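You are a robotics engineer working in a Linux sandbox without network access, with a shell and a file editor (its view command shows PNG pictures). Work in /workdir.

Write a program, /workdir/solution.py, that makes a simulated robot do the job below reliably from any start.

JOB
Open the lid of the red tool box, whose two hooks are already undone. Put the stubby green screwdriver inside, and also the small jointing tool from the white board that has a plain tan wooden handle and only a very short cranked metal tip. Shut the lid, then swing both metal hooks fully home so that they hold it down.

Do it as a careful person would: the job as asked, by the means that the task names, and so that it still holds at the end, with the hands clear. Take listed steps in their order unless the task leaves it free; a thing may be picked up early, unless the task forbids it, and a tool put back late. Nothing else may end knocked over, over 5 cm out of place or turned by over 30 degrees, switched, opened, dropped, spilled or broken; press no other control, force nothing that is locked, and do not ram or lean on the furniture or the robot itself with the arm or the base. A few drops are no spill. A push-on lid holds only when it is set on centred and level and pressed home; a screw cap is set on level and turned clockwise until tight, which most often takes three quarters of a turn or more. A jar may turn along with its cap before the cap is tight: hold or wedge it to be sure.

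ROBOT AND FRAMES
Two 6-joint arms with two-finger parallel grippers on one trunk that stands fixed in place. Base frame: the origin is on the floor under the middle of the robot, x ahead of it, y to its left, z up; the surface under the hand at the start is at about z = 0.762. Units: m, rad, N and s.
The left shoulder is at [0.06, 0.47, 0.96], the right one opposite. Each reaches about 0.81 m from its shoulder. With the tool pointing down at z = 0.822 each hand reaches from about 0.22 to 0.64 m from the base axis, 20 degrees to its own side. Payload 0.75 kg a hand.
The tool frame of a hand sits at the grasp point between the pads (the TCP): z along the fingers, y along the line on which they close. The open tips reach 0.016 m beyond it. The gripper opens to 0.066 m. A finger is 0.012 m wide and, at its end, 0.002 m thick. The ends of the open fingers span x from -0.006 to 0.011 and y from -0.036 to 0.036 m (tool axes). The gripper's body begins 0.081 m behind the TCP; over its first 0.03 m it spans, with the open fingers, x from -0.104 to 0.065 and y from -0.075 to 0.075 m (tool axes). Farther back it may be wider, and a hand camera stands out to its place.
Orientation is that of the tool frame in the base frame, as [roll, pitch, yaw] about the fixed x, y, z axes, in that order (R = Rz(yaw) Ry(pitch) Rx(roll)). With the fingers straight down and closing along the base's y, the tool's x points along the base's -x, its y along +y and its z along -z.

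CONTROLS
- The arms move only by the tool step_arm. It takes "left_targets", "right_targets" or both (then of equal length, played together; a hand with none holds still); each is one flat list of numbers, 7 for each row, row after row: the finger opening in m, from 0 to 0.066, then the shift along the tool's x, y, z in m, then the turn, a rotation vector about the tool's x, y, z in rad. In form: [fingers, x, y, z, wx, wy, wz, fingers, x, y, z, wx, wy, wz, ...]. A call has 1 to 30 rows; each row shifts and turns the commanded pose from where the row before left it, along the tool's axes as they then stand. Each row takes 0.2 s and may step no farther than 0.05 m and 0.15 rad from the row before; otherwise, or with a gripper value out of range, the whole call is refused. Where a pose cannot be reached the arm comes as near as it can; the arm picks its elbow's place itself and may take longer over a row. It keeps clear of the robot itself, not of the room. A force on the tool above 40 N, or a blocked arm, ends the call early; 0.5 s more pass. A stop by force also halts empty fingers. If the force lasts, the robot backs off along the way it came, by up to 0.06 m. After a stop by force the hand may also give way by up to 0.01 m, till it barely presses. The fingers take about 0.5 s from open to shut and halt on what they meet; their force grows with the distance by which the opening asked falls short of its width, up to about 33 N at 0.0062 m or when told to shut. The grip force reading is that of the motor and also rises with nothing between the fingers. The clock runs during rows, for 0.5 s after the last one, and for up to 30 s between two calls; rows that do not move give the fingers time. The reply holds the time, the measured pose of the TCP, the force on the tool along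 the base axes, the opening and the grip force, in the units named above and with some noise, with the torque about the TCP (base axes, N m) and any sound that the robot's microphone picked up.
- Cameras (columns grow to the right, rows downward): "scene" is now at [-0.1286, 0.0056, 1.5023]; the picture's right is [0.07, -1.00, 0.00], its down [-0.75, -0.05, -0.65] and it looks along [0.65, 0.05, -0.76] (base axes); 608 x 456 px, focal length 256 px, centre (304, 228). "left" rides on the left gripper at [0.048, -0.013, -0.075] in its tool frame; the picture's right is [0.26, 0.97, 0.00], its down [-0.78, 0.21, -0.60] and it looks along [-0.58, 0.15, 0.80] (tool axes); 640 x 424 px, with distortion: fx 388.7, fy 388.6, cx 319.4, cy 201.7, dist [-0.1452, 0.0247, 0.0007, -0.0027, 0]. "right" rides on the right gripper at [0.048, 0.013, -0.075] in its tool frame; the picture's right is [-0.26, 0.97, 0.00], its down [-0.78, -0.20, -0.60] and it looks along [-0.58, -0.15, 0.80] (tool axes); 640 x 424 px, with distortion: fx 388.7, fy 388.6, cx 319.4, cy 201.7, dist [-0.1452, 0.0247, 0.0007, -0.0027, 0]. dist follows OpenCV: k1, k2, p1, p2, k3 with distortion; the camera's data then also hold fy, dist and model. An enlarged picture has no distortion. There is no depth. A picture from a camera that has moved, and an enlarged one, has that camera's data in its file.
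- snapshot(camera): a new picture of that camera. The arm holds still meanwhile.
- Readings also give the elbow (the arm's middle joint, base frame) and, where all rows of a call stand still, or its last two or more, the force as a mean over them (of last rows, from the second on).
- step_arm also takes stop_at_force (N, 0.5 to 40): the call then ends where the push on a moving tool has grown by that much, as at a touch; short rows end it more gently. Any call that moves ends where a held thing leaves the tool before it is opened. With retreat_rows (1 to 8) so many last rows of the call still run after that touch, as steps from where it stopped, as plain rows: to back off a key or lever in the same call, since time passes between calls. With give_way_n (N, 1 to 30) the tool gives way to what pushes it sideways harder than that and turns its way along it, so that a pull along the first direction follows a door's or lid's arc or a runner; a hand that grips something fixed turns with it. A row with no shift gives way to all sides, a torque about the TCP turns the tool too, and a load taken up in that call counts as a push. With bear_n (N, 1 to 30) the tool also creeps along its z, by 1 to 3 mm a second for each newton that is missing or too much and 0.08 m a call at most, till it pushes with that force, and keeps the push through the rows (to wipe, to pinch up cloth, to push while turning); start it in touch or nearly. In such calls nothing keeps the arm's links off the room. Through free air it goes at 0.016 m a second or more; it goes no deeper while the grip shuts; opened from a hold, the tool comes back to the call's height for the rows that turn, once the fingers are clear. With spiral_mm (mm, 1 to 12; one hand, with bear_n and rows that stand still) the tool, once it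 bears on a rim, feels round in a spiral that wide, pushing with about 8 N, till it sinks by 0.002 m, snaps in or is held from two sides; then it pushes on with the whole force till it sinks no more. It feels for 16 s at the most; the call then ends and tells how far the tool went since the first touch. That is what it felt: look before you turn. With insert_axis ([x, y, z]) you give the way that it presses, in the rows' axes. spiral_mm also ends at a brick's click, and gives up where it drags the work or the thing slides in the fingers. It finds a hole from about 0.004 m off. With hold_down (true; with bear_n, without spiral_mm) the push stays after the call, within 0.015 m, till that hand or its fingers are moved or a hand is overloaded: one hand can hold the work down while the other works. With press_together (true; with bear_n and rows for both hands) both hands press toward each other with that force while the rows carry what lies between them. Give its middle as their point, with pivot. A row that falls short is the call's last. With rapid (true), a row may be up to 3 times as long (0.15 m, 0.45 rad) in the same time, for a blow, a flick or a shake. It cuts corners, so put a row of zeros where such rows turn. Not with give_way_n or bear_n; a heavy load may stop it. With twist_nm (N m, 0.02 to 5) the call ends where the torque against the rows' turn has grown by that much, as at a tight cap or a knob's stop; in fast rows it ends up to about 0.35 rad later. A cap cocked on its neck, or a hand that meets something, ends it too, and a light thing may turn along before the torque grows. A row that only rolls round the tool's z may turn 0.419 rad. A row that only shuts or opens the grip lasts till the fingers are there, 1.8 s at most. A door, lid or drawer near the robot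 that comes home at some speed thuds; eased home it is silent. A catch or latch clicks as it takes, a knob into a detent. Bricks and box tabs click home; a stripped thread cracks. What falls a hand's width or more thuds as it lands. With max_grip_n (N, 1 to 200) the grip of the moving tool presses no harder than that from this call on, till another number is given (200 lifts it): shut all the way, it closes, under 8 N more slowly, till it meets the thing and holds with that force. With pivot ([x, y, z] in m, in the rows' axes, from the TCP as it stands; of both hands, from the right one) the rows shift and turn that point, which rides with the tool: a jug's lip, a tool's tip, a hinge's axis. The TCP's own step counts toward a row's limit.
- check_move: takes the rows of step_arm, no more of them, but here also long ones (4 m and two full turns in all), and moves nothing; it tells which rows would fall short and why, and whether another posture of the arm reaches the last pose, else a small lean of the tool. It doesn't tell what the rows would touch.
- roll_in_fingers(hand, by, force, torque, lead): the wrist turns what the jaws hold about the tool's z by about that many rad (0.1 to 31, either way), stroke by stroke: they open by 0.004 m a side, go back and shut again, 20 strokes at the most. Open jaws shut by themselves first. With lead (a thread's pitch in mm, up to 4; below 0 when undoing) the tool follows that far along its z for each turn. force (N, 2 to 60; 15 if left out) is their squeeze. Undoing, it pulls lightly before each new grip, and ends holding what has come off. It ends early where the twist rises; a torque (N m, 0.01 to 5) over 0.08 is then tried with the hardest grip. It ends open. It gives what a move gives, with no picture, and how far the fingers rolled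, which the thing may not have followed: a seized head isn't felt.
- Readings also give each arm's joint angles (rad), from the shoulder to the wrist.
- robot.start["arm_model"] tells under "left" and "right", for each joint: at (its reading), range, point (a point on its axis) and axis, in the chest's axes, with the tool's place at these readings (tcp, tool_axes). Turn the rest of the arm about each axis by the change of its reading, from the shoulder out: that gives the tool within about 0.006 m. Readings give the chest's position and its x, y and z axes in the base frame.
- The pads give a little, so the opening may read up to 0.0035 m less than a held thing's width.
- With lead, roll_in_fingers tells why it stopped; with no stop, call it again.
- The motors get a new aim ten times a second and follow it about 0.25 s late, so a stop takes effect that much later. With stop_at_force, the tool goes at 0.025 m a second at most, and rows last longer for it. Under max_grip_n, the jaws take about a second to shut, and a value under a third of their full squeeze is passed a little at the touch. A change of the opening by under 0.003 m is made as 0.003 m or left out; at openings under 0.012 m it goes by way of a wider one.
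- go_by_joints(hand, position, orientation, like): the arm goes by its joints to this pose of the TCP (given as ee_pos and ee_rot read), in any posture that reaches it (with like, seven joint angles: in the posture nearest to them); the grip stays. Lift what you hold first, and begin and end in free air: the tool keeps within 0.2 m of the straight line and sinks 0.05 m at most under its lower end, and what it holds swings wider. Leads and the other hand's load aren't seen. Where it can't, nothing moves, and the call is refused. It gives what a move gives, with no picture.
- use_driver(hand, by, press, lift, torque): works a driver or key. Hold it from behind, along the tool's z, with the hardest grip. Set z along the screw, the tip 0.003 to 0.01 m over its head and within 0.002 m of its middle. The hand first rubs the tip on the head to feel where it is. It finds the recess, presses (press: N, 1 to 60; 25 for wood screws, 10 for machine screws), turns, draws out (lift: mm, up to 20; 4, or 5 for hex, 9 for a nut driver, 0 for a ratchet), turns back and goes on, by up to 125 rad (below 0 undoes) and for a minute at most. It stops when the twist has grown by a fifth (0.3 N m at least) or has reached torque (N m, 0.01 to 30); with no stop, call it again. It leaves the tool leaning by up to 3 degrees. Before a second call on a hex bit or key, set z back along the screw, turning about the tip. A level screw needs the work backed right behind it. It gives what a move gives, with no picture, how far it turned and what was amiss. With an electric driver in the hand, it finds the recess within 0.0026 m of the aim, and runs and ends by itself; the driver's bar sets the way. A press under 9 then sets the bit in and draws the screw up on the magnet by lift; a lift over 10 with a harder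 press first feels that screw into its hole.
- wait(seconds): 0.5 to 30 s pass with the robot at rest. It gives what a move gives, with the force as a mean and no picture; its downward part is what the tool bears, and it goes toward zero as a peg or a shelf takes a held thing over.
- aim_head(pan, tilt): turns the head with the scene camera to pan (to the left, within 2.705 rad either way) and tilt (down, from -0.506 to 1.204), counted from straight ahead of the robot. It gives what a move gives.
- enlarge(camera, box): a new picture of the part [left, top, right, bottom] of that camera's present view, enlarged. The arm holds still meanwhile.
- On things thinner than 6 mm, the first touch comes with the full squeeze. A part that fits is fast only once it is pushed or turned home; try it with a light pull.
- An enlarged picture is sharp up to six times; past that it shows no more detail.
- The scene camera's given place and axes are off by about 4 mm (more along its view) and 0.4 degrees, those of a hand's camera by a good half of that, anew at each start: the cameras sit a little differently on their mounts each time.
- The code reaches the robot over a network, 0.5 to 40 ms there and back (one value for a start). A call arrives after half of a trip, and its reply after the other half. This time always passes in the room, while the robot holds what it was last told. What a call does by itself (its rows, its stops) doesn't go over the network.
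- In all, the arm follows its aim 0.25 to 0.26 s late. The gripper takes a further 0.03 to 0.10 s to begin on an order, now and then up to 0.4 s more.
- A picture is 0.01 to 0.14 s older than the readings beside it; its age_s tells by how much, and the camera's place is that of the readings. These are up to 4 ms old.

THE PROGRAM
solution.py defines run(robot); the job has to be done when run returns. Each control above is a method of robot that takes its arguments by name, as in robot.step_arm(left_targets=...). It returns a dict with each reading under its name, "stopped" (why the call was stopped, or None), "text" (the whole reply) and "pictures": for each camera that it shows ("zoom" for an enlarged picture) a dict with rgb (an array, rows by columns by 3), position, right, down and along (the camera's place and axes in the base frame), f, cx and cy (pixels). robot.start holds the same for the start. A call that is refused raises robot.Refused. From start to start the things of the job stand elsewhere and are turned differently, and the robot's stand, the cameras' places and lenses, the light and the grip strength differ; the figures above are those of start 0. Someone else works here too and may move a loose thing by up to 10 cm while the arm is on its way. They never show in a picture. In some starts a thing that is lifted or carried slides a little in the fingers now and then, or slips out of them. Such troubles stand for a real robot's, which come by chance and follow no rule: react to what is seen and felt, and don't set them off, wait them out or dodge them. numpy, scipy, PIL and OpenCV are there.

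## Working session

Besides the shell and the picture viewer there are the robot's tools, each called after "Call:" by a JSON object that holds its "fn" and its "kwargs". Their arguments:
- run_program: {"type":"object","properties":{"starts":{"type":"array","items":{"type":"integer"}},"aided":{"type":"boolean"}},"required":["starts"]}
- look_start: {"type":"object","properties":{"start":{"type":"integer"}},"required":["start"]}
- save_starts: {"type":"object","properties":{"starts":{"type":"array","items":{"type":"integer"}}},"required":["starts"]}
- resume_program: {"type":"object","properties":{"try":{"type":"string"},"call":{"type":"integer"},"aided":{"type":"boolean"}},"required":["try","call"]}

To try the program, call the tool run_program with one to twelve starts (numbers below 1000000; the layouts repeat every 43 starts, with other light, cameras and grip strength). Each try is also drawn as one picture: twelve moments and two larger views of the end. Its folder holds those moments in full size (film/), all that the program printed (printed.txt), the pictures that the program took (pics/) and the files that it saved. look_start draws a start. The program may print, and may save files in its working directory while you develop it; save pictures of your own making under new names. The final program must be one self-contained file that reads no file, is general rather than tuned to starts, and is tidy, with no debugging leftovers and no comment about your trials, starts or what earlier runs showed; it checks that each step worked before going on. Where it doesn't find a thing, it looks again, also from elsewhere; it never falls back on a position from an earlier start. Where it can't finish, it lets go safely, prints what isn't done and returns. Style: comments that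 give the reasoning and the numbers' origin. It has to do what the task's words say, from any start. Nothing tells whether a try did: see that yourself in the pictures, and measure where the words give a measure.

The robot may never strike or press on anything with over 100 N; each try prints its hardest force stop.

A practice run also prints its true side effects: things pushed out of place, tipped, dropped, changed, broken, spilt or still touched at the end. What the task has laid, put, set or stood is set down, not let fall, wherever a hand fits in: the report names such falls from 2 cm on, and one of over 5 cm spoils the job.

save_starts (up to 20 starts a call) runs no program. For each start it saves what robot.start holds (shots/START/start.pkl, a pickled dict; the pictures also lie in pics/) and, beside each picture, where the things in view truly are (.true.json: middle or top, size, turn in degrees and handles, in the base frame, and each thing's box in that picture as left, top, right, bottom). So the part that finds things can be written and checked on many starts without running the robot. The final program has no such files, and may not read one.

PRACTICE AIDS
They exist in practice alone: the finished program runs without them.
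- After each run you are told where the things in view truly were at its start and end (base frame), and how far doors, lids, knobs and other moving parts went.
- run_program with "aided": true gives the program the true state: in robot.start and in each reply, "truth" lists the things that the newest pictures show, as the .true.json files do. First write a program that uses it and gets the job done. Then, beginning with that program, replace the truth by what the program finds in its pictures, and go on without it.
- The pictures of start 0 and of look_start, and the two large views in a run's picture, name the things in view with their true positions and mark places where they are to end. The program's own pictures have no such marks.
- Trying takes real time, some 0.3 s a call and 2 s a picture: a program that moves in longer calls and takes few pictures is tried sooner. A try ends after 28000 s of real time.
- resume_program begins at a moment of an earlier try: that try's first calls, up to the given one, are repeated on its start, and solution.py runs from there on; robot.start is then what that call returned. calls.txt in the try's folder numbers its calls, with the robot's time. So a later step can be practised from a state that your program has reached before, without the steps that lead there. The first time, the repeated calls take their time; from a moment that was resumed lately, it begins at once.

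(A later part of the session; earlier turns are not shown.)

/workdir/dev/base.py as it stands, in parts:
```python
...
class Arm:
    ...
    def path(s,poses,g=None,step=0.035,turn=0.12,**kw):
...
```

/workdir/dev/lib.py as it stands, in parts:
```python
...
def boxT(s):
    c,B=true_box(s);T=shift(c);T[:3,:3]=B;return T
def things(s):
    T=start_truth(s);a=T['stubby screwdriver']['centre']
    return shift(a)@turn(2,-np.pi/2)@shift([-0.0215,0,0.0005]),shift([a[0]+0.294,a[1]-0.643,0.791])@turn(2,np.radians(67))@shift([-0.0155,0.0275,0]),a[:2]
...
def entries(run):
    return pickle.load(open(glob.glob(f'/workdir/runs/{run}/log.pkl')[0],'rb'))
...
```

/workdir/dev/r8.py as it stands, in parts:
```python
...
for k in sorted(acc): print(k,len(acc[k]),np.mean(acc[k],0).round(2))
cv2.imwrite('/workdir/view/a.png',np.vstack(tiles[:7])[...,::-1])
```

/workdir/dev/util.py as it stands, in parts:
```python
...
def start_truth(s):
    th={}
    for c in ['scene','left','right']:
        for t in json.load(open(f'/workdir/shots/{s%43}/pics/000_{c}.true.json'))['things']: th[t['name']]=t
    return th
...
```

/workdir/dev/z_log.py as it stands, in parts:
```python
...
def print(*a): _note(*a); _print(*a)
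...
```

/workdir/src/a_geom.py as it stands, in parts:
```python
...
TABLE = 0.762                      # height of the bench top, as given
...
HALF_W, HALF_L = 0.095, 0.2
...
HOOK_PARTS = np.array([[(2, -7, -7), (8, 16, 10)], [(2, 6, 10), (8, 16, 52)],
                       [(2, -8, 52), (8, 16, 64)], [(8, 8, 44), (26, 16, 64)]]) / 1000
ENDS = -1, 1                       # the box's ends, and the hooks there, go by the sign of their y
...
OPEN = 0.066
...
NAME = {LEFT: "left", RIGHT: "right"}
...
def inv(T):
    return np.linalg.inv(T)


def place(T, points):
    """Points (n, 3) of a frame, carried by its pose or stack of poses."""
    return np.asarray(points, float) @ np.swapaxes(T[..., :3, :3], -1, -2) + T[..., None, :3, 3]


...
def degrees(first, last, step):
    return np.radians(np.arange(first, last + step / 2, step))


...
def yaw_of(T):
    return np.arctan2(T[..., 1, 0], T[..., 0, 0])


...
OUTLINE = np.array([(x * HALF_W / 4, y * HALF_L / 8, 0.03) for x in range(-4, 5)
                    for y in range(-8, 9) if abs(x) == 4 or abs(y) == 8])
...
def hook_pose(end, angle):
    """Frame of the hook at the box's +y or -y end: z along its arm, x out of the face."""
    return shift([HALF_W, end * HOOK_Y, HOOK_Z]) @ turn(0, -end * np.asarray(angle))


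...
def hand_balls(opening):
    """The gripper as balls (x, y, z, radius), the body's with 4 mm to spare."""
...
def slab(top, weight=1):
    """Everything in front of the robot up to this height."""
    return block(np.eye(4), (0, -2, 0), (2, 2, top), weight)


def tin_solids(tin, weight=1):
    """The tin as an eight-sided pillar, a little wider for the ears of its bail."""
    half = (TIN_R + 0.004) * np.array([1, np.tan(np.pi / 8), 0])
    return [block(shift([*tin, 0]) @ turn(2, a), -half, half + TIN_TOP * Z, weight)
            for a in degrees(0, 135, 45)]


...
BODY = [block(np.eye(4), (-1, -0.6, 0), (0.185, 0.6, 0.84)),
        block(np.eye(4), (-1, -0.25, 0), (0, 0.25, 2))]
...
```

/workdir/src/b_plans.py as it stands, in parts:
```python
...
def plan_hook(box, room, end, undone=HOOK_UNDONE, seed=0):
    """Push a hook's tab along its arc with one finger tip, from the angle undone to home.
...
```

```bash
cd /workdir && sed -n 380,700p src/f_job.py
```

```text
        self.learn(picture)
        pose = self.places[tool]
        search = ToolSearch(picture, tool, pose[:3, 3], radius)
        score, state = search.matches(yaw_of(pose) + degrees(-10, 10, 5), [pose[2, 2] < 0])[0]
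        note("  spot", round(float(score), 2), state, ((state[:3] - pose[:3, 3]) @ pose[:3, :3] * 1000).round(1))
        if score < least:
            self.lose(tool, pose)
            raise Trouble(f"the {tool.name} is not where it was")
        self.places[tool] = lying(tool, state)

    def lose(self, tool, pose):
        self.places.pop(tool, None)
        self.lost[tool] = pose[:3, 3]

    def stow_plan(self, tool, box, enough=0.012):
        """After a miss the fingers try another site, as something may lie beside the first."""
        site = (0, 0.5, -0.5)[self.misses[tool] % 3]
        return plan_stow(tool, self.places[tool], box, self.room_for(tool, box), site, enough)

    def pick(self, tool, plan):
        side, arm, pose = plan.side, self.arms[plan.side], self.places[tool]
        path, near = inv(pose) @ plan.path, joints(side, plan.path[0])[0]
        self.spot(tool, self.view(side, middle_of(tool, pose), 0.26, near=near), 0.42)
        # The nearer pictures show only a part of the tool, but from much the posture of the
        # grip, so that the arm's own error cancels.
        self.travel(side, self.places[tool] @ path[0])
        self.spot(tool, self.look(side), 0.37)
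        self.way_out = [partial(self.arms.follow, side, self.places[tool] @ path[1::-1], 2 * SLOW)]
        self.arms.settle(side, self.places[tool] @ path[1], 0.004)
        self.spot(tool, self.look(side), 0.33, 0.005)
        pose = self.places[tool]
        path = pose @ path
        self.lose(tool, pose)
        self.misses[tool] += 1
        self.way_out = self.letting_go(side, plan.opening, path[2::-1])
        self.arms.open(side, plan.opening)
        self.arms.settle(side, between(path[1], path[2], 0.25))
        self.arms.lower(side, path[2:3])
        width = self.arms.grip(side, 0)
        note("grip", tool.name, width)
        if not holds(tool, width):
            raise Trouble(f"the fingers missed the {tool.name}")
        self.misses[tool] -= 1
        grasp = grasp_of(pose, arm.pose)
        # A crank may hang down, if the tool lay on something or turns in the fingers.
        rolls = turn(0, np.sign(pose[2, 2]) * degrees(0, 90, 45))
        arm.load = np.concatenate([tool_balls(tool, inv(grasp) @ roll) for roll in rolls])
        self.held = Held(tool, side, grasp, np.array([path[3], path[1], arm.pose]), plan.opening)
        self.leave([partial(self.arms.follow, side, path[2:], 2 * SLOW)])

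    def check_grip(self):
        """Tells whether a tool is still between the fingers, and forgets it if it isn't."""
        if self.held:
            arm = self.arms[self.held.side]
            if not holds(self.held.tool, self.arms.grip(arm.side, 0)):
                self.lose(self.held.tool, arm.pose)
                self.held = arm.load = None
        return bool(self.held)

    def lay(self, way, opening):
        """Lowers the held tool along a way, from the first pose of it, and lets go."""
        tool, side, grasp = self.held[:3]
        arm = self.arms[side]
        self.way_out = [partial(self.arms.follow, side, way[::-1], 2 * SLOW)]
        self.arms.settle(side, way[0], 0.005)
        self.arms.lower(side, way[1:], 1.5 * SLOW)
        if not self.check_grip():
            raise Trouble(f"the {tool.name} has slipped out of the fingers")
        laid = arm.pose @ inv(grasp)
        self.held = arm.load = None
        self.lost[tool] = laid[:3, 3]
        self.leave(self.letting_go(side, opening, way[::-1]))
        return laid

    def put(self):
        """Lays the held tool in the box, and looks that it is there."""
        tool, side, grasp, way_back, _ = self.held
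        if self.in_box(way_back[-1, :3, 3]):       # it had fallen in: it is only set down afresh
            laid = self.put_back()
        else:
            plan = self.lid and plan_put(tool, grasp, self.box, self.room_for(tool, self.box), side)
            if not plan:
                self.put_back()
                raise Trouble(f"the {tool.name} can't be laid in the box as it was held")
            laid = self.lay(self.approach(side, plan.path[::-1], 0), plan.opening)
        self.stowed[tool] = inv(self.box) @ laid
        picture = self.view(side, middle_of(tool, laid), 0.3)
        self.learn(picture)
        floor = np.r_[laid[:2, 3], TABLE + WALL + tool.radius]
        score, state = self.matches(tool, picture, floor, 0.08, degrees(0, 355, 5))[0]
        note("  inside", round(float(score), 2), state)
        # The fingers held it down to the floor, so a faint match in the shade there is believed,
        # and one elsewhere only if it is beyond doubt.
        pose = lying(tool, state) if score > 0.37 else self.find(tool, SURE)
        if pose is None:
            print(f"The {tool.name} was laid on the box's floor, but is not to be seen there.")
        elif self.in_box(pose[:3, 3]):
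            self.stowed[tool] = inv(self.box) @ pose
        else:
            del self.stowed[tool]
            self.places[tool] = pose
            raise Trouble(f"the {tool.name} has not stayed in the box")

    def put_back(self):
        self.travel(self.held.side, self.held.way_back[0])
        return self.lay(self.held.way_back, self.held.opening)

    def stow(self, tool):
        fallen_in = self.in_box(self.places[tool][:3, 3])
        _, plan = self.stow_plan(tool, self.box)
        if fallen_in and (not plan or self.misses[tool] > 2):      # no hand fits in there
            self.stowed[tool] = inv(self.box) @ self.places.pop(tool)
        elif plan:
            self.pick(tool, plan)
            self.put()
        else:
            self.lose(tool, self.places[tool])
            raise Trouble(f"no hand can both take the {tool.name} and lay it in the box")

    # ------------------------------------------------------------ the hooks
    def hook_angle(self, end):
        """Measures a hook's angle, with the scene camera if that faces it, else with a hand's."""
        target = place(self.box, [[HALF_W + 0.01, end * (HOOK_Y + 0.015), HOOK_Z + 0.03]])[0]
        if self.box[0, 0] < 0:
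            self.park()
            picture = self.zoom(target, 0.12)
        else:
            side = LEFT if end * self.box[1, 1] > 0 else RIGHT
            self.park(-side)
            aside = (0, 0.6, -0.6)[(self.pushes[end] - 1) % 3]     # a second look is from elsewhere
            picture = self.view(side, target, 0.2, self.box[:3, :3] @ [-1, aside, -1])
        self.check_box(picture)
        scores = hook_scores(picture, self.box, end)
        note("hook", end, scores.max().round(2), np.median(scores).round(2), scores.argmax() - 10)
        return np.radians(scores.argmax() - 10)

    def shut_hook(self, end):
        undone = self.knocked.pop(end, HOOK_UNDONE)
        plan = plan_hook(self.box, self.room(0.6), end, undone, seed=self.setbacks)
        if plan.merit < -0.01:
            raise Trouble("a hook is out of reach")
        side = plan.side
        path = self.approach(side, plan.path, OPEN)
        inward = -end * self.box[:3, 1]
        back = shift(-0.012 * inward) @ path[-1]
        self.way_out = [partial(self.arms.follow, side, path[::-1])]
        self.arms.move(side, between(path[0], path[1], 0.4))
        self.arms.settle(side, path[1], 0.003)
        self.arms.move(side, path[2:-1])
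        self.pushes[end] += 1
        beyond = 0.005 + 0.003 * self.pushes[end]
        self.arms.move(side, [path[-1], shift(beyond * inward) @ path[-1]], pressing=True)
        note("hook pressed", (self.arms[side].pose[:3, 3] - path[-1, :3, 3]) @ self.box[:3, :3] * 1000)
        self.leave([partial(self.arms.move, side, [back, back @ slide(2, -0.06)], 2 * SLOW)])
        self.estimate.loosen_box(0.003)
        angle = self.hook_angle(end)
        if angle > HOOK_UNDONE:
            self.knocked[end] = angle
        if abs(angle) > np.radians(6):
            raise Trouble("a hook is not fully home")
        self.hooked.add(end)

    # ------------------------------------------------------------ sliding the box
    def ease(self, box, work):
        """The merit of the best way to do a piece of work with the box standing here."""
        if work == SLIDE:
            return min(map(merit, plan_slide(self.box, box, self.room()))) + 0.004
        if work == LID:
            return plan_lid(box, self.room())[0]
        if work in ENDS:                   # a finger that grazes the box still pushes the hook
            return plan_hook(box, self.room(0.6), work).merit + 0.005
        return 1 if self.in_box(self.places[work][:3, 3]) else self.stow_plan(work, box, 0.009)[0]

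    def stands(self):
        """Other places for the box as (cost, pose), the cheapest first.

        It stays well within 5 cm and 30 degrees of where it belongs, no nearer the board and
        little nearer the bench's edge.  A slide costs 6 mm of merit, each further one more,
        and 3 mm for each 0.1 m of the way.
        """
        x, y, yaw = grid(*[np.linspace(-0.04, 0.04, 5)] * 2, degrees(-24, 24, 6))
        boxes = shift(np.c_[x, y, 0 * x]) @ self.home @ turn(2, yaw)
        was, then = place(self.home, OUTLINE), place(boxes, OUTLINE)
        ways = np.linalg.norm(then - place(self.box, OUTLINE), axis=2).mean(1)
        free = ((np.hypot(x, y) < 0.042) & (ways > 0.015)
                & (then[..., 0].max(1) < was[:, 0].max() + 0.005)
                & (then[..., 0].min(1) > was[:, 0].min() - 0.025))
        costs = 0.006 + 0.003 * self.slides + 0.03 * ways
        return [(costs[i], boxes[i]) for i in np.argsort(costs) if free[i]]

    def make_room(self, works):
        """Slides the open box if it is astray or stands badly for the work left.  Tells if it did.

        A place is worth the least merit of that work, up to 9 mm.  If no place will do for all
        of it, one is sought for the next piece alone.
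        """
        def worth(box, wanted, to_beat):
            far, turned = apart(self.home, box)
            least = -0.011 if far > 0.045 or turned > np.radians(28) else 0.009
            for work in list(wanted):
                least = min(least, self.ease(box, work))
                if least <= to_beat:       # at the next place this is likely to fail again
                    wanted.sort(key=lambda other: other != work)
                    break
            return least

        for wanted in (list(works), [works[0]]):
            best = max(worth(self.box, wanted, -0.012) - 0.002 * self.setbacks, -0.012)
            wanted, goal = [SLIDE, *wanted], None
            for cost, stand in self.stands():
                if 0.009 - cost > best:
                    value = worth(stand, wanted, best + cost) - cost
                    best, goal = (value, stand) if value > best else (best, goal)
            if best > -0.012:
                break
        note("room", len(works), round(best * 1000), goal is not None and (twist(inv(self.box) @ goal)[[0, 1, 5]] * [1000, 1000, 57.3]).round())
        if goal is not None:
            self.slide_box(goal)
        return goal is not None

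    def slide_box(self, goal):
        first, paths = self.box, {}
        self.slides += 1
        for _, side, opening, path in plan_slide(first, goal, self.room()):
            path = paths[side] = self.approach(side, self.box @ inv(first) @ path, opening)
            self.way_out = [partial(self.arms.open, side, opening), *self.way_out,
                            partial(self.arms.back_off, side)]
            self.arms.move(side, between(path[0], path[1], 0.5))
            self.arms.settle(side, path[1])
            self.arms.grip(side, 0, 20)
            note("pinch", side, self.arms[side].width, (place(inv(self.box) @ self.arms[side].pose, [TIP])[0] * 1000).round())
        ways = {side: self.arms[side].along(path[2:-1]) for side, path in paths.items()}
        try:
            self.arms.play(ways, SLOW / 2)
        finally:                           # the box has come about as far as the hands have
            come = sum(apart(path[1], self.arms[side].pose)[0] for side, path in paths.items())
            whole = sum(apart(path[1], path[-2])[0] for path in paths.values())
            self.estimate.set_box(between(first, goal, come / whole), 0.006)
        self.leave()

    # ------------------------------------------------------------ the order of things
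    def do(self, work):
        if work in TOOLS:
            self.stow(work)
        elif work in ENDS:
            self.shut_hook(work)
        elif self.lid:
            self.shut_lid()
        else:
            self.open_lid()

    def advance(self):
        """Looks how things stand and does the next step.  Tells whether all is done."""
        self.check_grip()
        self.leave()
        if self.held:
            self.put()
        self.survey()
        missing = tuple(tool for tool in TOOLS if tool not in self.stowed)
        undone = tuple(end for end in sorted(ENDS, key=self.pushes.get) if end not in self.hooked)
        works = ((*missing, LID) if self.lid else (LID, *missing) * bool(missing)) + undone
        unplaced = [tool for tool in missing if tool not in self.places]
        if not self.calibrated:
            self.calibrate()
        elif unplaced:
            pose = self.find(unplaced[0])
            if pose is None:
                raise Trouble(f"the {unplaced[0].name} is not to be seen")
            self.places[unplaced[0]] = pose
        elif works:
            if not (self.lid and self.make_room(works)):
                self.setbacks += 1
                self.do(works[0])
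            self.setbacks = 0
        else:
            return True
        return False

    def give_up(self):
        """Sets down what is held, takes the hands away and says what is left to do."""
        def set_down():
            if self.check_grip():
                self.put_back()

        for step in self.leave, set_down, self.leave, self.park:
            with suppress(Trouble):
                step()
        left = [f"put the {tool.name} in the box" for tool in TOOLS if tool not in self.stowed]
        left += ["shut the lid"] * bool(left or self.lid)
        left += ["swing the hooks home"] * (len(self.hooked) < len(ENDS))
        print("Not done:", ", ".join(left or ["look the work over"]))


def run(robot):
    job = Job(robot)
    troubles = []
    for _ in range(70):                    # the job takes about a dozen steps if nothing goes amiss
        try:
            if job.advance():
                print("Both tools are in the box; the lid is shut and both hooks are home.")
                return
            troubles.append(None)
        except Trouble as trouble:
            print(f"Trying again, as {trouble}.")
            troubles.append("halted" if isinstance(trouble, Halted) else str(trouble))
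            if troubles[-8:].count(troubles[-1]) > 3:
                break
    job.give_up()
```

```bash
cd /workdir && cat dev/lib.py dev/sub.py dev/h5.py dev/g5.py; cat mk.sh n.sh r.sh; ls runs | tail -30 | tr '\n' ' '
```

```text
import sys,time,pickle,glob,json,os
exec(''.join(open(f).read() for f in sorted(glob.glob('/workdir/src/[a-y]_*.py'))))
from util import true_box,start_truth,montage,label,loadpic
np.set_printoptions(precision=3,suppress=True,linewidth=160)
def boxT(s):
    c,B=true_box(s);T=shift(c);T[:3,:3]=B;return T
def things(s):
    T=start_truth(s);a=T['stubby screwdriver']['centre']
    return shift(a)@turn(2,-np.pi/2)@shift([-0.0215,0,0.0005]),shift([a[0]+0.294,a[1]-0.643,0.791])@turn(2,np.radians(67))@shift([-0.0155,0.0275,0]),a[:2]
def motors_of(r,side):
    T=shift(r[NAME[side]+'_ee_pos']);T[:3,:3]=Rotation.from_euler('xyz',r[NAME[side]+'_ee_rot']).as_matrix();return joints(side,T)[0]
def mkpic(data,cam,r):
    p=Picture(data,cam,motors_of(r,cam) if cam else None)
    b=[arm_balls(s,motors_of(r,s),r[NAME[s]+'_grip_width']) for s in(LEFT,RIGHT)];p.mask(*(np.concatenate(x) for x in zip(*b)));return p
def dots(im,p,P,col=(0,255,0),r=1):
    for u,v in p.pixels(P):cv2.circle(im,(int(u*16),int(v*16)),r*12,col,-1,cv2.LINE_AA,4)
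def show(p):
    im=p.rgb.copy();im[cv2.morphologyEx(np.uint8(p.free>0.99),cv2.MORPH_GRADIENT,np.ones((2,2)))>0]=(0,255,255);return im
note=lambda *a:None
def entries(run):
    return pickle.load(open(glob.glob(f'/workdir/runs/{run}/log.pkl')[0],'rb'))
def epic(e):
    d=dict(e['data']);d['rgb']=cv2.imdecode(e['jpg'],1);p=Picture(d,e['camera'],e['motors']);p.pose=e['pose']
    h,w=p.free.shape;p.free=np.unpackbits(e['free'])[:h*w].reshape(h,w).astype(np.float32);return p
def truepose(e,tool):
    if tool is SCREWDRIVER:
        t=e['truth']['stubby screwdriver'];return shift(t['centre'])@turn(2,np.radians(t['yaw']))@shift([-0.0195,0,0.0005])
    t=e['truth']['short jointer'];return shift(t['centre'])@turn(2,np.radians(t['yaw']))@shift([-0.02,0.0173,-0.001])@turn(2,-0.089)
def topview(p,T,hx,hy,res):
    A,B=np.meshgrid(np.arange(*hx,res),-np.arange(*hy,res))
    return sample(p.rgb,p.pixels(place(T,np.c_[A.ravel(),B.ravel(),0*A.ravel()]))).reshape(*A.shape,3)
def sub(file,a,b):
    p='/workdir/src/'+file;s=open(p).read();assert s.count(a)==1,(s.count(a),a);open(p,'w').write(s.replace(a,b))
def cut(file,first,last,b):
    "replace from `first` up to (not including) `last`"
    p='/workdir/src/'+file;s=open(p).read();assert s.count(first)==1,first;i=s.index(first);j=s.index(last,i) if last else len(s);open(p,'w').write(s[:i]+b+s[j:])
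from lib import *
und=np.radians(float(sys.argv[2])) if sys.argv[2:] else None
for s in list(range(43))[int(sys.argv[1])::2]:
    b=boxT(s);sd,jt,tin=things(s);room=BODY+tin_solids(tin,0.6)+[slab(TABLE,0.6)]
    line='%2d %s'%(s,'AB'[int(b[0,0]>0)])
    for end in ENDS:
        p=plan_hook(b,room,end) if und is None else plan_hook(b,room,end,und)
        q=joints(p.side,p.path)[0]; B=arm_balls(p.side,q[1],OPEN)
        g=[clearance(*B,[block(b@hook_pose(end,und or np.radians(52)),*(part*[1,end,1]))])*1000 for part in HOOK_PARTS]
        line+=' | %s m%3.0f tab%3.0f arm%3.0f box%3.0f'%(NAME[p.side][0],p.merit*1000,g[3],min(g[:3]),clearance(*B,box_solids(b,0,hooks=False))*1000)
    print(line,flush=True)
from lib import *
def endgap(b,h,op=BAR_OPENING):
    q=joints(h.side,h.path[-2])[0]
    return clearance(*arm_balls(h.side,q,op),box_solids(b,LID_OPEN,handle=False))*1000
for s in (eval(sys.argv[2]) if sys.argv[2:] else range(43))[int(sys.argv[1])::2]:
    b=boxT(s);sd,jt,tin=things(s);room=BODY+tin_solids(tin)+tool_solids(SCREWDRIVER,sd)+[slab(TABLE)]
    a=plan_handle(b,room,0,LID_OPEN,(LEFT,RIGHT))
    line='%2d %s'%(s,'AB'[int(b[0,0]>0)])
    if a:
        r=inv(b)@a.path[-2]
        line+=' alone %s m%3.0f pitch %3.0f gap40 %3.0f gap22 %3.0f'%(NAME[a.side][0],a.merit*1000,np.degrees(np.arctan2(r[0,2],-r[2,2])),endgap(b,a),endgap(b,a,0.022))
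    else: line+=' alone none'
    for side in (LEFT,RIGHT):
        h=plan_handle(b,room,0,RELAY,[side])
        if h:
            f=plan_fork(b,room,arm_solids(side,joints(side,h.path[-2])[0]),-side)
            line+=' | %s %3.0f fork %3.0f'%(NAME[side][0],merit(h)*1000,merit(f)*1000)
    print(line,flush=True)
#!/bin/bash
# with extras: the development build; without: the final one, without its notes
if [ $# -gt 0 ]; then cat src/[a-y]_*.py "$@" > solution.py
else cat src/[a-y]_*.py | grep -v '^ *note(' > solution.py; fi
wc -l solution.py
#!/bin/bash
# condensed notes of a run
grep -v "TEXT heard: thud$\|match\|> survey\|lid \[\|tin 0\|learn\|settle\|take_handle\|hook_angle\|front\|calibrate" /workdir/runs/$1/notes.txt | cut -c1-${2:-150} | sed 's/array//g; s/  */ /g'
#!/bin/bash
# one line per try: oddities
for d in /workdir/runs/$1_*; do n=$d/notes.txt; echo "== $(basename $d) L$(( ${d##*start} % 43 )) conf $(grep -o 'confirm [0-9.]*' $n | cut -d' ' -f2 | xargs) | in $(grep -o 'inside [0-9.]*' $n | cut -d' ' -f2 | xargs) | spotmin $(grep -o 'spot [0-9.]*' $n | cut -d' ' -f2 | sort -n | head -1) | room $(grep -o 'room [0-9] [-0-9]*' $n | cut -d' ' -f3 | xargs) | hook $(grep '\] hook -\?1 ' $n | cut -d' ' -f4- | tr '\n' ';') $(grep -o 'cpu.*' $n)"
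grep "STOP\|TEXT\|Trying\|Error\|Not done\|force 3[6-9]\|force [4-9]\|learn .* False\|truth " $n | grep -v "truth stubby\|truth short j\|Trying again, as stopped" | cut -c1-140 | sed 's/  */ /g'; done
035_start277 036_start240 037_start249 038_start249 039_start249 040_start1 041_start258 041_start263 041_start268 041_start270 041_start271 041_start274 041_start278 041_start279 041_start283 041_start292 041_start308 041_start320 042_start264 042_start272 042_start279 042_start280 042_start281 042_start288 042_start295 042_start297 042_start314 042_start320 042_start321 042_start335 
```

```bash
cd /workdir && cat dev/m4.py dev/e3.py dev/z_log.py; ls shots | tr '\n' ' '
```

```text
from lib import *
import lib
class J(Job):
    def __init__(j,s):
        j.estimate=Estimate();j.home=boxT(s);j.estimate.set_box(j.home,0.001);sd,jt,j.tin=things(s);j.tin=np.array(j.tin)
        j.places={SCREWDRIVER:sd,JOINTER:jt};j.stowed={};j.estimate.set_lid(LID_OPEN);j.misses=dict.fromkeys(TOOLS,0);j.setbacks=0;j.slides=0;j.n={}
    def ease(j,box,w):
        t=time.time();r=Job.ease(j,box,w);k=getattr(w,'name',w);a=j.n.setdefault(k,[0,0]);a[0]+=1;a[1]+=round(time.time()-t,1);return r
    def slide_box(j,goal):
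        print('   goal',((goal-j.home)[:2,3]*1000).round(),np.degrees(yaw_of(inv(j.home)@goal)).round(),[round(Job.ease(j,goal,w)*1000) for w in (SLIDE,LID,*j.places,*ENDS)]);j.slides+=1
        j.estimate.set_box(goal,0.001)
if __name__=='__main__':
  for s in (eval(sys.argv[2]) if sys.argv[2:] else [0,4,6,10,21,23,25,20,39,2])[int(sys.argv[1])::2]:
    j=J(s);t=time.time();print(s,[round(Job.ease(j,j.box,w)*1000) for w in (LID,*TOOLS,*ENDS)])
    works=(*TOOLS,LID,*ENDS)
    for k in range(3):
        while j.make_room(works[k:]): print('   before',getattr(works[k],'name',works[k]))
        j.places.pop(works[k],0)
    print('  ','%.0fs'%(time.time()-t),{k:v[0] for k,v in j.n.items()},flush=True)
from lib import *
D={**pickle.load(open('carry0.pkl','rb')),**pickle.load(open('carry1.pkl','rb'))}
def swept(load):
    # load: 13 balls of the jointer in the hand's frame; roll them down about the handle's axis
    c=load[2,:3]; ax=unit(load[4,:3]-load[0,:3]); out=[]
    return c,ax
for s in sorted(D)[int(sys.argv[1])::2]:
    line='%2d %s'%(s,'AB'[int(D[s]['jointer'][5][0,0]>0)])
    for n,roll in (('screwdriver',0),('jointer',0),('jointer',1)):
        side,a,b,solids,load,box,tin=D[s][n]
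        if roll:
            c,ax=swept(load); T=tool_pose(side,a)
            opts=[np.concatenate([np.c_[c+Rotation.from_rotvec(ax*sg*r).apply(load[:,:3]-c),load[:,3]] for r in degrees(0,90,45)]) for sg in (1,-1)]
            load=min(opts,key=lambda l:place(T,l[:,:3])[:,2].min())
        t=time.time()
        way=next(plan_travels(side,a,b,0,solids,load),None)
        if way is None: line+=' | none'; continue
        T=tool_pose(side,way); c=place(T,load[2:3,:3])[:,0]
        seg=np.r_[0,np.linalg.norm(np.diff(c,axis=0),axis=1)]+1e-9
        inside=np.maximum(c[:,1]-(tin[1]-0.665),np.minimum(c[:,0]-tin[0]-0.21,c[:,1]-(tin[1]-0.85)))
        g=clearance(*arm_balls(side,way,0,load),[x for x in solids if x[1].max()<1])
        line+=' | len %.2f top %.2f floor %.2f gap %3.0f %3.0f %.0fs'%(seg.sum(),c[:,2].max(),seg[inside<0.02].sum(),g[30:-30].min()*1000,g[-1]*1000,time.time()-t)
    print(line,flush=True)


# ======== development only: logging ========
import pickle, time, traceback
LOG = []; WHAT = ['']; TRUTH = {}; CALLS = [0]
np.set_printoptions(precision=3, suppress=True, linewidth=160)
def _note(*a):
    with open('notes.txt', 'a') as f: f.write('[%d] ' % CALLS[0] + ' '.join(str(x) for x in a) + '\n')
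_print = print_ = print; note = _note
def print(*a): _note(*a); _print(*a)
class Spy:
    def __init__(s, r): s.r = r; s.start = r.start; s.Refused = r.Refused; s.eat(r.start)
    def eat(s, rep):
        for t in rep.get('truth') or []:
            old = TRUTH.get(t['name']); TRUTH[t['name']] = t; t['call'] = CALLS[0]
            if old and 'centre' in t and t['name'] not in ('tool box lid',) and 'hook' not in t['name'] and np.linalg.norm(np.subtract(old['centre'], t['centre'])) > 0.006: _note('  truth', t['name'], old['centre'], '->', t['centre'], t.get('yaw'))
    def __getattr__(s, n):
        def f(**k):
            CALLS[0] += 1; rep = getattr(s.r, n)(**k); s.eat(rep)
            if rep.get('stopped'): _note('STOPPED', rep['stopped'])
            for l in rep['text'].split('\n'):
                if any(w in l for w in ('sound', 'heard', 'hear', 'short', 'out of reach')): _note('TEXT', l[:200])
            if n == 'step_arm':
                s.last = rep
                if WHAT[0].startswith(('open_lid', 'shut_', 'take_', 'slide')) and 'tool box' in TRUTH:
                    t = TRUTH['tool box']; hs = [h for h in ('left', 'right') if h + '_targets' in k]
                    with open('trace.txt', 'a') as f: print_(CALLS[0], WHAT[0], len(k[hs[0] + '_targets']) // 7, hs[0][0], np.round(np.array(rep[hs[0] + '_ee_pos']) * 1000, 1), 'box', np.round(np.array(t['centre']) * 1000).astype(int), t['yaw'], 'lid', TRUTH['tool box lid']['now'], 'F', round(np.linalg.norm(rep[hs[0] + '_force'])), [v['now'] for n_, v in TRUTH.items() if 'hook' in n_ and 'now' in v], file=f)
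                F = max(np.linalg.norm(rep[h + '_force']) for h in ('left', 'right'))
                if F > 30: _note('force', round(F))
            return rep
        return f
def _wrap(cls, name, fmt=None):
    old = getattr(cls, name)
    def f(self, *a, **k):
        t = time.process_time()
        if not fmt: WHAT[0] = name + ''.join(' ' + x.name for x in a if hasattr(x, 'name')); _note('>', name, *[getattr(x, 'name', x) for x in a if not isinstance(x, (np.ndarray, Plan))])
        r = old(self, *a, **k)
        if fmt: fmt(self, r, *a, **k)
        return r
    setattr(cls, name, f)
def _dev(self, p, data, camera):
    LOG.append(dict(call=CALLS[0], data={k: v for k, v in data.items() if k != 'rgb'}, jpg=cv2.imencode('.png', data['rgb'])[1], camera=camera, motors=p.motors, pose=p.pose, x=self.estimate.x.copy(), P=self.estimate.P.copy(), free=np.packbits(p.free > 0.99), lid=self.lid, truth=dict(TRUTH), places={t.name: p for t, p in self.places.items()}, tin=self.tin, held=self.held and (self.held.tool.name, self.held.side, self.held.grasp), hands={s: (a.pose, a.width) for s, a in self.arms.items()}, box=self.box, what=WHAT[0]))
    p.entry = LOG[-1]
def _learn(self, ok, p):
    e = ''
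    if 'tool box' in TRUTH: e = ((self.box[:2, 3] - TRUTH['tool box']['centre'][:2]) * 1000).round(1), 'lid', TRUTH['tool box lid']['now']
    p.entry['pose'] = p.pose; p.entry['box'] = self.box
    _note('  learn', p.camera, ok, np.round(getattr(self.estimate, 'support', 0), 2), 'box', self.estimate.x[:2].round(4), np.degrees(self.estimate.x[2]).round(1), e); self.estimate.support = 0
_wrap(Job, 'develop', _dev); _wrap(Job, 'learn', _learn)
for n in ('survey', 'open_lid', 'shut_lid', 'pick', 'put', 'find', 'shut_hook', 'slide_box', 'calibrate', 'stow', 'take_handle', 'hook_angle'): _wrap(Job, n)
_run = run
def run(robot):
    try: _run(Spy(robot))
    except Exception: _print(traceback.format_exc()[-700:]); _note(traceback.format_exc())
    finally: pickle.dump(LOG, open('log.pkl', 'wb')); _note('cpu', round(time.process_time()))
0 1 10 11 12 13 14 15 16 17 18 19 2 20 21 22 23 24 25 26 27 28 29 3 30 31 32 33 34 35 36 37 38 39 4 40 41 42 5 6 7 8 9 
```

```bash
cd /workdir/dev && cat > p4.py <<'E'
from lib import *
T=start_truth(13)
a=np.array(T['stubby screwdriver']['centre'][:2])
for n,t in T.items():
    if 'centre' in t: print(n,np.round(np.array(t['centre'])-[*a,0],3),t.get('size'),t.get('yaw'))
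for s in range(43):
    b=boxT(s);sd,jt,tin=things(s)
    o=place(b,OUTLINE)
    hk=place(b,[[HALF_W+0.02,e*0.16,0] for e in ENDS])
    T=start_truth(s); mp=[t for n,t in T.items() if 'mortar' in n]
    print(s,'AB'[int(b[0,0]>0)],'tin',np.round(tin,2),'box',np.round(b[:2,3]-tin,2),round(np.degrees(yaw_of(b))),'rear',round(o[:,0].max()-tin[0],3),'hooks',np.round(hk[:,:2]-tin,2).ravel() if b[0,0]>0 else '')
E
python p4.py
```

```text
tool box lid [ 0.063 -0.383  0.915] None None
stubby screwdriver [0.    0.    0.939] [0.095, 0.036, 0.033] -90.0
tool box [ 0.063 -0.383  0.822] [0.4, 0.19, 0.12] 85.0
short jointer [ 0.294 -0.643  0.792] [0.156, 0.081, 0.026] 67.0
lid [0.    0.    0.921] [0.147, 0.147, 0.004] -90.0
emulsion tin [0.   0.   0.84] [0.148, 0.148, 0.157] -90.0
0 B tin [0.38 0.41] box [ 0.03 -0.38] -17 rear 0.176 hooks [ 0.09 -0.56  0.18 -0.26]
1 B tin [0.38 0.21] box [-0.03 -0.34] 0 rear 0.07 hooks [ 0.09 -0.5   0.09 -0.18]
2 A tin [0.38 0.41] box [ 0.07 -0.37] -179 rear 0.168 hooks 
3 A tin [0.38 0.26] box [ 0.  -0.4] -174 rear 0.115 hooks 
4 B tin [0.38 0.21] box [ 0.01 -0.35] -21 rear 0.169 hooks [ 0.06 -0.54  0.17 -0.24]
5 A tin [0.38 0.31] box [-0.02 -0.35] 163 rear 0.127 hooks 
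6 B tin [0.43 0.16] box [-0.02 -0.37] 37 rear 0.181 hooks [ 0.17 -0.43 -0.02 -0.17]
7 A tin [0.38 0.31] box [-0.   -0.42] 175 rear 0.111 hooks 
8 A tin [0.38 0.31] box [-0.   -0.39] 178 rear 0.098 hooks 
9 A tin [0.38 0.31] box [-0.02 -0.4 ] 174 rear 0.091 hooks 
10 B tin [0.38 0.36] box [-0.  -0.3] -39 rear 0.196 hooks [-0.02 -0.5   0.19 -0.25]
11 A tin [0.38 0.41] box [ 0.   -0.36] -168 rear 0.139 hooks 
12 A tin [0.38 0.31] box [ 0.03 -0.41] 155 rear 0.197 hooks 
13 B tin [0.38 0.31] box [ 0.06 -0.38] -5 rear 0.176 hooks [ 0.16 -0.55  0.19 -0.23]
14 A tin [0.38 0.31] box [-0.05 -0.36] -179 rear 0.043 hooks 
15 B tin [0.38 0.31] box [ 0.02 -0.38] 13 rear 0.162 hooks [ 0.17 -0.51  0.1  -0.2 ]
16 A tin [0.38 0.26] box [ 0.01 -0.41] -151 rear 0.193 hooks 
17 A tin [0.38 0.31] box [ 0.01 -0.39] 172 rear 0.129 hooks 
18 A tin [0.38 0.31] box [ 0.06 -0.33] -178 rear 0.159 hooks 
19 A tin [0.38 0.31] box [-0.01 -0.42] 174 rear 0.109 hooks 
20 B tin [0.48 0.21] box [-0.03 -0.33] 13 rear 0.103 hooks [ 0.11 -0.46  0.04 -0.15]
21 B tin [0.38 0.11] box [ 0.03 -0.34] -21 rear 0.192 hooks [ 0.08 -0.53  0.2  -0.23]
22 A tin [0.38 0.31] box [-0.02 -0.35] 161 rear 0.14 hooks 
23 B tin [0.38 0.21] box [-0.01 -0.35] -21 rear 0.147 hooks [ 0.03 -0.54  0.15 -0.24]
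24 A tin [0.38 0.26] box [ 0.03 -0.32] -163 rear 0.181 hooks 
25 B tin [0.38 0.21] box [ 0.06 -0.36] -10 rear 0.194 hooks [ 0.15 -0.54  0.21 -0.22]
26 A tin [0.38 0.31] box [ 0.05 -0.35] 178 rear 0.155 hooks 
27 A tin [0.38 0.26] box [ 0.03 -0.37] -169 rear 0.158 hooks 
28 A tin [0.38 0.31] box [ 0.01 -0.35] 170 rear 0.139 hooks 
29 B tin [0.38 0.31] box [ 0.03 -0.37] 8 rear 0.149 hooks [ 0.16 -0.51  0.12 -0.2 ]
30 A tin [0.38 0.26] box [-0.06 -0.31] -179 rear 0.038 hooks 
31 A tin [0.38 0.41] box [ 0.04 -0.37] 175 rear 0.149 hooks 
32 A tin [0.38 0.31] box [-0.04 -0.38] -164 rear 0.112 hooks 
33 A tin [0.38 0.31] box [-0.02 -0.4 ] -157 rear 0.146 hooks 
34 B tin [0.38 0.26] box [-0.02 -0.34] 22 rear 0.148 hooks [ 0.15 -0.45  0.03 -0.15]
35 B tin [0.38 0.31] box [ 0.04 -0.39] 11 rear 0.169 hooks [ 0.18 -0.53  0.12 -0.22]
36 B tin [0.38 0.41] box [-0.02 -0.36] -17 rear 0.13 hooks [ 0.04 -0.54  0.14 -0.24]
37 A tin [0.38 0.36] box [-0.02 -0.34] 164 rear 0.124 hooks 
38 A tin [0.38 0.26] box [-0.01 -0.33] -179 rear 0.092 hooks 
39 B tin [0.38 0.26] box [ 0.03 -0.42] 20 rear 0.191 hooks [ 0.2  -0.53  0.09 -0.23]
40 B tin [0.38 0.31] box [ 0.04 -0.38] -9 rear 0.163 hooks [ 0.12 -0.56  0.18 -0.24]
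41 A tin [0.38 0.41] box [ 0.01 -0.39] -169 rear 0.142 hooks 
42 A tin [0.38 0.31] box [-0.03 -0.38] 174 rear 0.082 hooks 
```

```bash
cd /workdir && ./n.sh 042_start321 | grep -A40 "shut_hook" | head -60; grep shut_hook runs/042_start321/trace.txt | cut -c1-150 | head -50
```

```text
[167] > shut_hook -1
[175] hook pressed [ 3.045 -0.791 4.001]
[179] hook -1 0.42 0.27 1
[183] > shut_hook 1
[190] force 31
[191] hook pressed [-2.971 -9.607 12.812]
[195] hook 1 0.5 0.29 12
[195] Trying again, as a hook is not fully home.
[199] > shut_hook 1
[205] force 33
[206] force 31
[206] hook pressed [ 1.647 -11.903 7.425]
[210] hook 1 0.4 0.3 18
[210] Trying again, as a hook is not fully home.
[215] > shut_hook 1
[222] hook pressed [ -1.484 -14.925 7.259]
[226] hook 1 0.49 0.3 17
[226] Trying again, as a hook is not fully home.
[230] > shut_hook 1
[239] truth stubby screwdriver [0.417, -0.117, 0.782] -> [0.42, -0.124, 0.782] -78.0
[239] truth tool box [0.426, -0.139, 0.822] -> [0.428, -0.147, 0.822] 102.0
[239] truth short jointer [0.457, -0.223, 0.778] -> [0.457, -0.231, 0.778] 116.0
[239] force 34
[239] hook pressed [ 8.966 -11.672 3.89 ]
[243] hook 1 0.52 0.33 -2
[248] Both tools are in the box; the lid is shut and both hooks are home.
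[248] cpu 272
168 shut_hook 1 r [ 278.9 -552.1 1155.2] box [ 429 -135  822] 103.0 lid -0.0 F 13 [51.9, 51.9]
170 shut_hook 29 r [ 589.8 -343.4  911. ] box [ 429 -135  822] 103.0 lid -0.0 F 27 [51.9, 51.9]
172 shut_hook 4 r [ 582.  -318.4  901.6] box [ 429 -135  822] 103.0 lid -0.0 F 29 [51.9, 51.9]
173 shut_hook 5 r [ 575.2 -285.8  894.9] box [ 429 -135  822] 103.0 lid -0.0 F 26 [51.9, 51.9]
174 shut_hook 12 r [ 562.1 -247.1  936.5] box [ 429 -135  822] 103.0 lid -0.0 F 7 [52.0, 15.0]
175 shut_hook 5 r [ 558.9 -229.9  946.8] box [ 429 -135  822] 103.0 lid -0.0 F 12 [52.0, -0.0]
176 shut_hook 6 r [ 572.9 -287.5  978.8] box [ 429 -135  822] 103.0 lid -0.0 F 29 [52.0, 0.0]
184 shut_hook 1 l [ 267.3  555.  1163.1] box [ 429 -135  822] 103.0 lid -0.0 F 9 [52.0, 0.0]
186 shut_hook 29 l [500.6  61.2 946.4] box [ 429 -135  822] 103.0 lid -0.0 F 22 [52.0, 0.0]
188 shut_hook 4 l [502.5  53.6 915.5] box [ 429 -135  822] 103.0 lid -0.0 F 7 [52.0, 0.0]
189 shut_hook 5 l [507.7  39.9 885.2] box [ 429 -135  822] 103.0 lid -0.0 F 24 [52.0, 0.0]
190 shut_hook 10 l [504.9  11.6 924.7] box [ 429 -135  822] 103.0 lid -0.0 F 31 [18.9, 0.0]
191 shut_hook 6 l [502.9 -12.5 950.1] box [ 430 -136  822] 103.0 lid -0.0 F 25 [0.0, 0.0]
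192 shut_hook 6 l [492.5  46.6 982.6] box [ 430 -136  822] 103.0 lid -0.0 F 23 [13.4, 0.0]
201 shut_hook 28 l [505.2  63.9 942.1] box [ 430 -136  822] 103.0 lid -0.0 F 24 [13.4, 0.0]
203 shut_hook 4 l [506.1  51.1 920.1] box [ 430 -136  822] 103.0 lid -0.0 F 14 [13.4, 0.0]
204 shut_hook 5 l [507.3  38.8 883.8] box [ 430 -136  822] 103.0 lid -0.0 F 26 [13.4, 0.0]
205 shut_hook 9 l [510.1  12.  925.7] box [ 430 -136  822] 103.0 lid -0.0 F 33 [13.1, 0.0]
206 shut_hook 7 l [514.7 -14.7 947.1] box [ 430 -138  822] 103.0 lid -0.0 F 31 [-0.0, 0.0]
207 shut_hook 7 l [502.3  48.5 983.4] box [ 430 -138  822] 103.0 lid -0.0 F 25 [18.0, 0.0]
217 shut_hook 29 l [506.9  60.9 944.8] box [ 430 -138  822] 103.0 lid -0.0 F 23 [18.0, 0.0]
219 shut_hook 4 l [503.9  51.1 916.2] box [ 430 -138  822] 103.0 lid -0.0 F 6 [18.0, 0.0]
220 shut_hook 5 l [508.6  36.3 886.3] box [ 430 -138  822] 103.0 lid -0.0 F 22 [17.8, 0.0]
221 shut_hook 9 l [507.8   9.7 925.7] box [ 430 -138  822] 103.0 lid -0.0 F 27 [16.5, 0.0]
222 shut_hook 7 l [512.3 -19.4 948.1] box [ 430 -138  822] 103.0 lid -0.0 F 28 [0.9, 0.1]
223 shut_hook 7 l [503.8  50.7 984.4] box [ 430 -138  822] 103.0 lid -0.0 F 25 [18.7, 0.1]
232 shut_hook 29 l [505.1  62.3 940.3] box [ 430 -138  822] 103.0 lid -0.0 F 22 [18.7, 0.1]
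234 shut_hook 4 l [502.4  52.6 917.6] box [ 430 -138  822] 103.0 lid -0.0 F 7 [18.7, 0.1]
235 shut_hook 5 l [507.1  36.1 888.5] box [ 430 -138  822] 103.0 lid -0.0 F 22 [14.9, 0.1]
236 shut_hook 3 l [507.9  36.4 884. ] box [ 430 -138  822] 103.0 lid -0.0 F 7 [14.9, 0.1]
237 shut_hook 3 l [506.8  36.8 884.4] box [ 430 -138  822] 103.0 lid -0.0 F 5 [14.9, 0.1]
238 shut_hook 9 l [492.7   1.7 919. ] box [ 426 -139  822] 103.0 lid -0.0 F 23 [11.3, 0.1]
239 shut_hook 8 l [514.7 -17.3 939.2] box [ 428 -147  822] 102.0 lid -0.0 F 34 [-0.0, 0.1]
240 shut_hook 7 l [492.5  40.4 981.4] box [ 428 -147  822] 102.0 lid -0.0 F 23 [0.0, 0.1]
```

```bash
cd /workdir/dev && cat > p5.py <<'E'
from lib import *
import matplotlib; matplotlib.use('Agg'); import matplotlib.pyplot as plt
E=[e for e in entries('042_start321') if e['what'].startswith('shut_hook')]
e=E[1]; b=e['box']; tin=e['tin']
room=BODY+tin_solids(tin,0.6)+[slab(TABLE,0.6)]
fig,ax=plt.subplots(2,4,figsize=(16,8))
for seed in range(4):
    p=plan_hook(b,room,1,seed=seed+1)
    r=inv(b)@p.path[-1]
    print(seed,NAME[p.side],round(p.merit*1000,1),'z',r[:3,2].round(2),'y',r[:3,1].round(2),'x',r[:3,0].round(2),r[:3,3].round(3))
    B=hand_balls(OPEN)[:48]; C=place(r,B[:,:3])
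    for k,(i,j) in enumerate(((1,2),(1,0))):
        a=ax[k,seed]
        for c,rad in zip(C,B[:,3]): a.add_patch(plt.Circle((c[i],c[j]),rad,fill=False,color='b',lw=0.5))
        for part in HOOK_PARTS:
            P=place(hook_pose(1,0),part); a.add_patch(plt.Rectangle(P[0,[i,j]],*(P[1]-P[0])[[i,j]],fill=False,color='r'))
        a.plot([0,0.2,0.2],[0.162,0.162,0] if k==0 else [0.095,0.095,0],'k'); a.set_xlim(0.04,0.24); a.set_ylim(*( (0.07,0.25) if k==0 else (0.05,0.23))); a.set_aspect('equal')
plt.tight_layout();plt.savefig('/workdir/view/a.png',dpi=80)
E
python p5.py
```

```text
Traceback (most recent call last):
  File "/workdir/dev/p5.py", line 2, in <module>
    import matplotlib; matplotlib.use('Agg'); import matplotlib.pyplot as plt
    ^^^^^^^^^^^^^^^^^
ModuleNotFoundError: No module named 'matplotlib'
```

View /workdir/view/a.png

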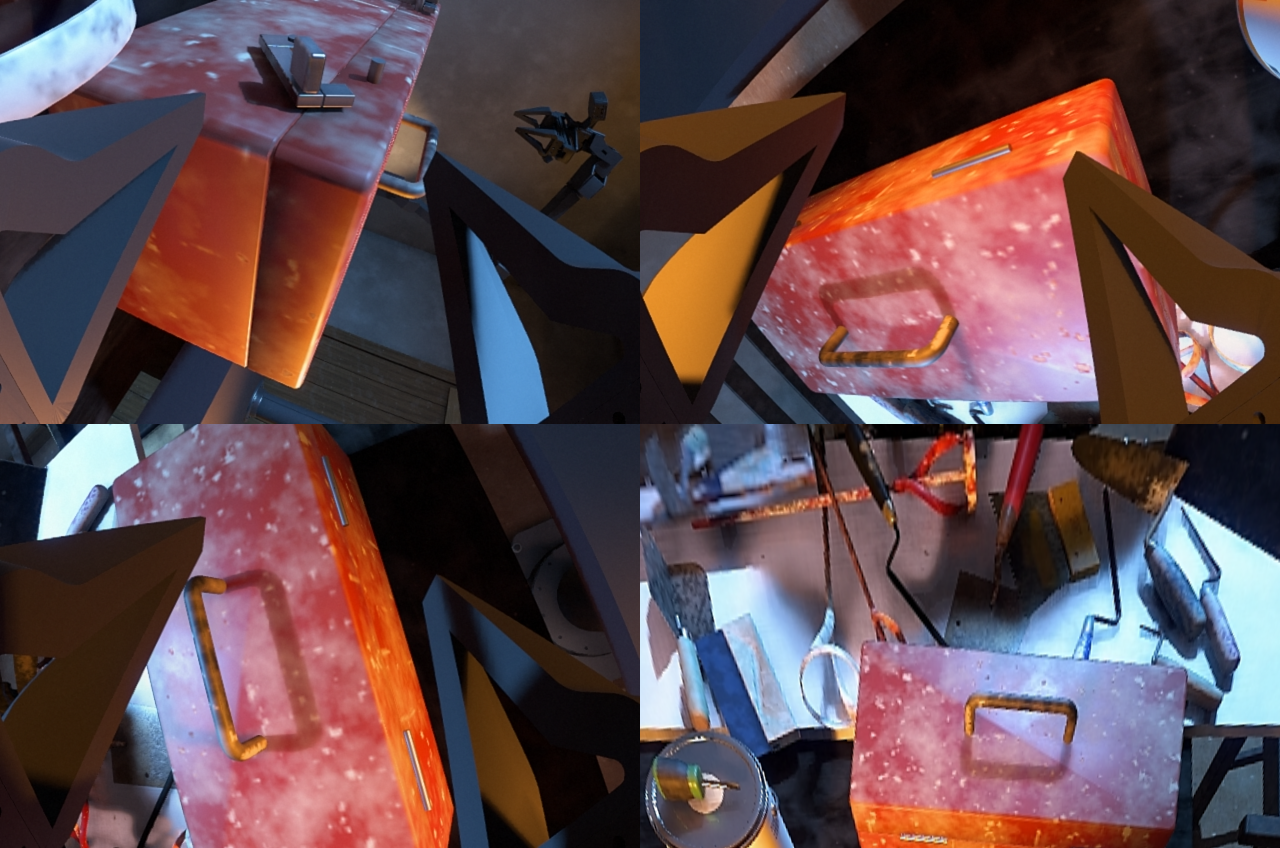

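```bash
cd /workdir/dev && cat > p5.py <<'E'
from lib import *
E=[e for e in entries('042_start321') if e['what'].startswith('shut_hook')]
e=E[1]; b=e['box']; tin=e['tin']
room=BODY+tin_solids(tin,0.6)+[slab(TABLE,0.6)]
def draw(r,end,op=OPEN):
    B=hand_balls(op)[:48]; C=place(r,B[:,:3]); out=[]
    for k,(i,j) in enumerate(((1,2),(1,0))):
        im=np.full((360,400,3),255,np.uint8)
        def px(u,v): return int((end*u-0.04)*2000),int(360-(v-(0.07 if k==0 else 0.05))*2000)
        for c,rad in zip(C,B[:,3]): cv2.circle(im,px(c[i],c[j]),int(rad*2000),(255,0,0),1,cv2.LINE_AA)
        for part in HOOK_PARTS*[1,end,1]:
            P=place(hook_pose(end,0),part); cv2.rectangle(im,px(*P[0,[i,j]]),px(*P[1,[i,j]]),(0,0,255),1)
        cv2.rectangle(im,px(0,0),px(0.2*end,0.162 if k==0 else 0.095),(0,0,0),1); out.append(im)
    return np.vstack(out)
if __name__=='__main__':
  ims=[]
  for seed in range(4):
    p=plan_hook(b,room,1,seed=seed+1)
    r=inv(b)@p.path[-1]
    print(seed,NAME[p.side],round(p.merit*1000,1),'z',r[:3,2].round(2),'y',r[:3,1].round(2),'x',r[:3,0].round(2),r[:3,3].round(3))
    ims.append(draw(r,1))
  cv2.imwrite('/workdir/view/a.png',np.hstack(ims))
E
python p5.py
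```

```text
0 left -4.3 z [-0.01 -0.63 -0.77] y [-0.3  -0.74  0.61] x [ 0.95 -0.24  0.18] [0.107 0.113 0.178]
1 left -4.7 z [ 0.01 -0.64 -0.77] y [-0.12 -0.77  0.63] x [ 0.99 -0.09  0.09] [0.111 0.111 0.178]
2 left -4.2 z [-0.09 -0.7  -0.71] y [-0.14 -0.7   0.7 ] x [ 0.99 -0.16  0.04] [0.113 0.115 0.184]
3 left -4.8 z [-0.01 -0.63 -0.78] y [-0.1  -0.78  0.62] x [ 0.99 -0.09  0.05] [0.111 0.111 0.178]
```

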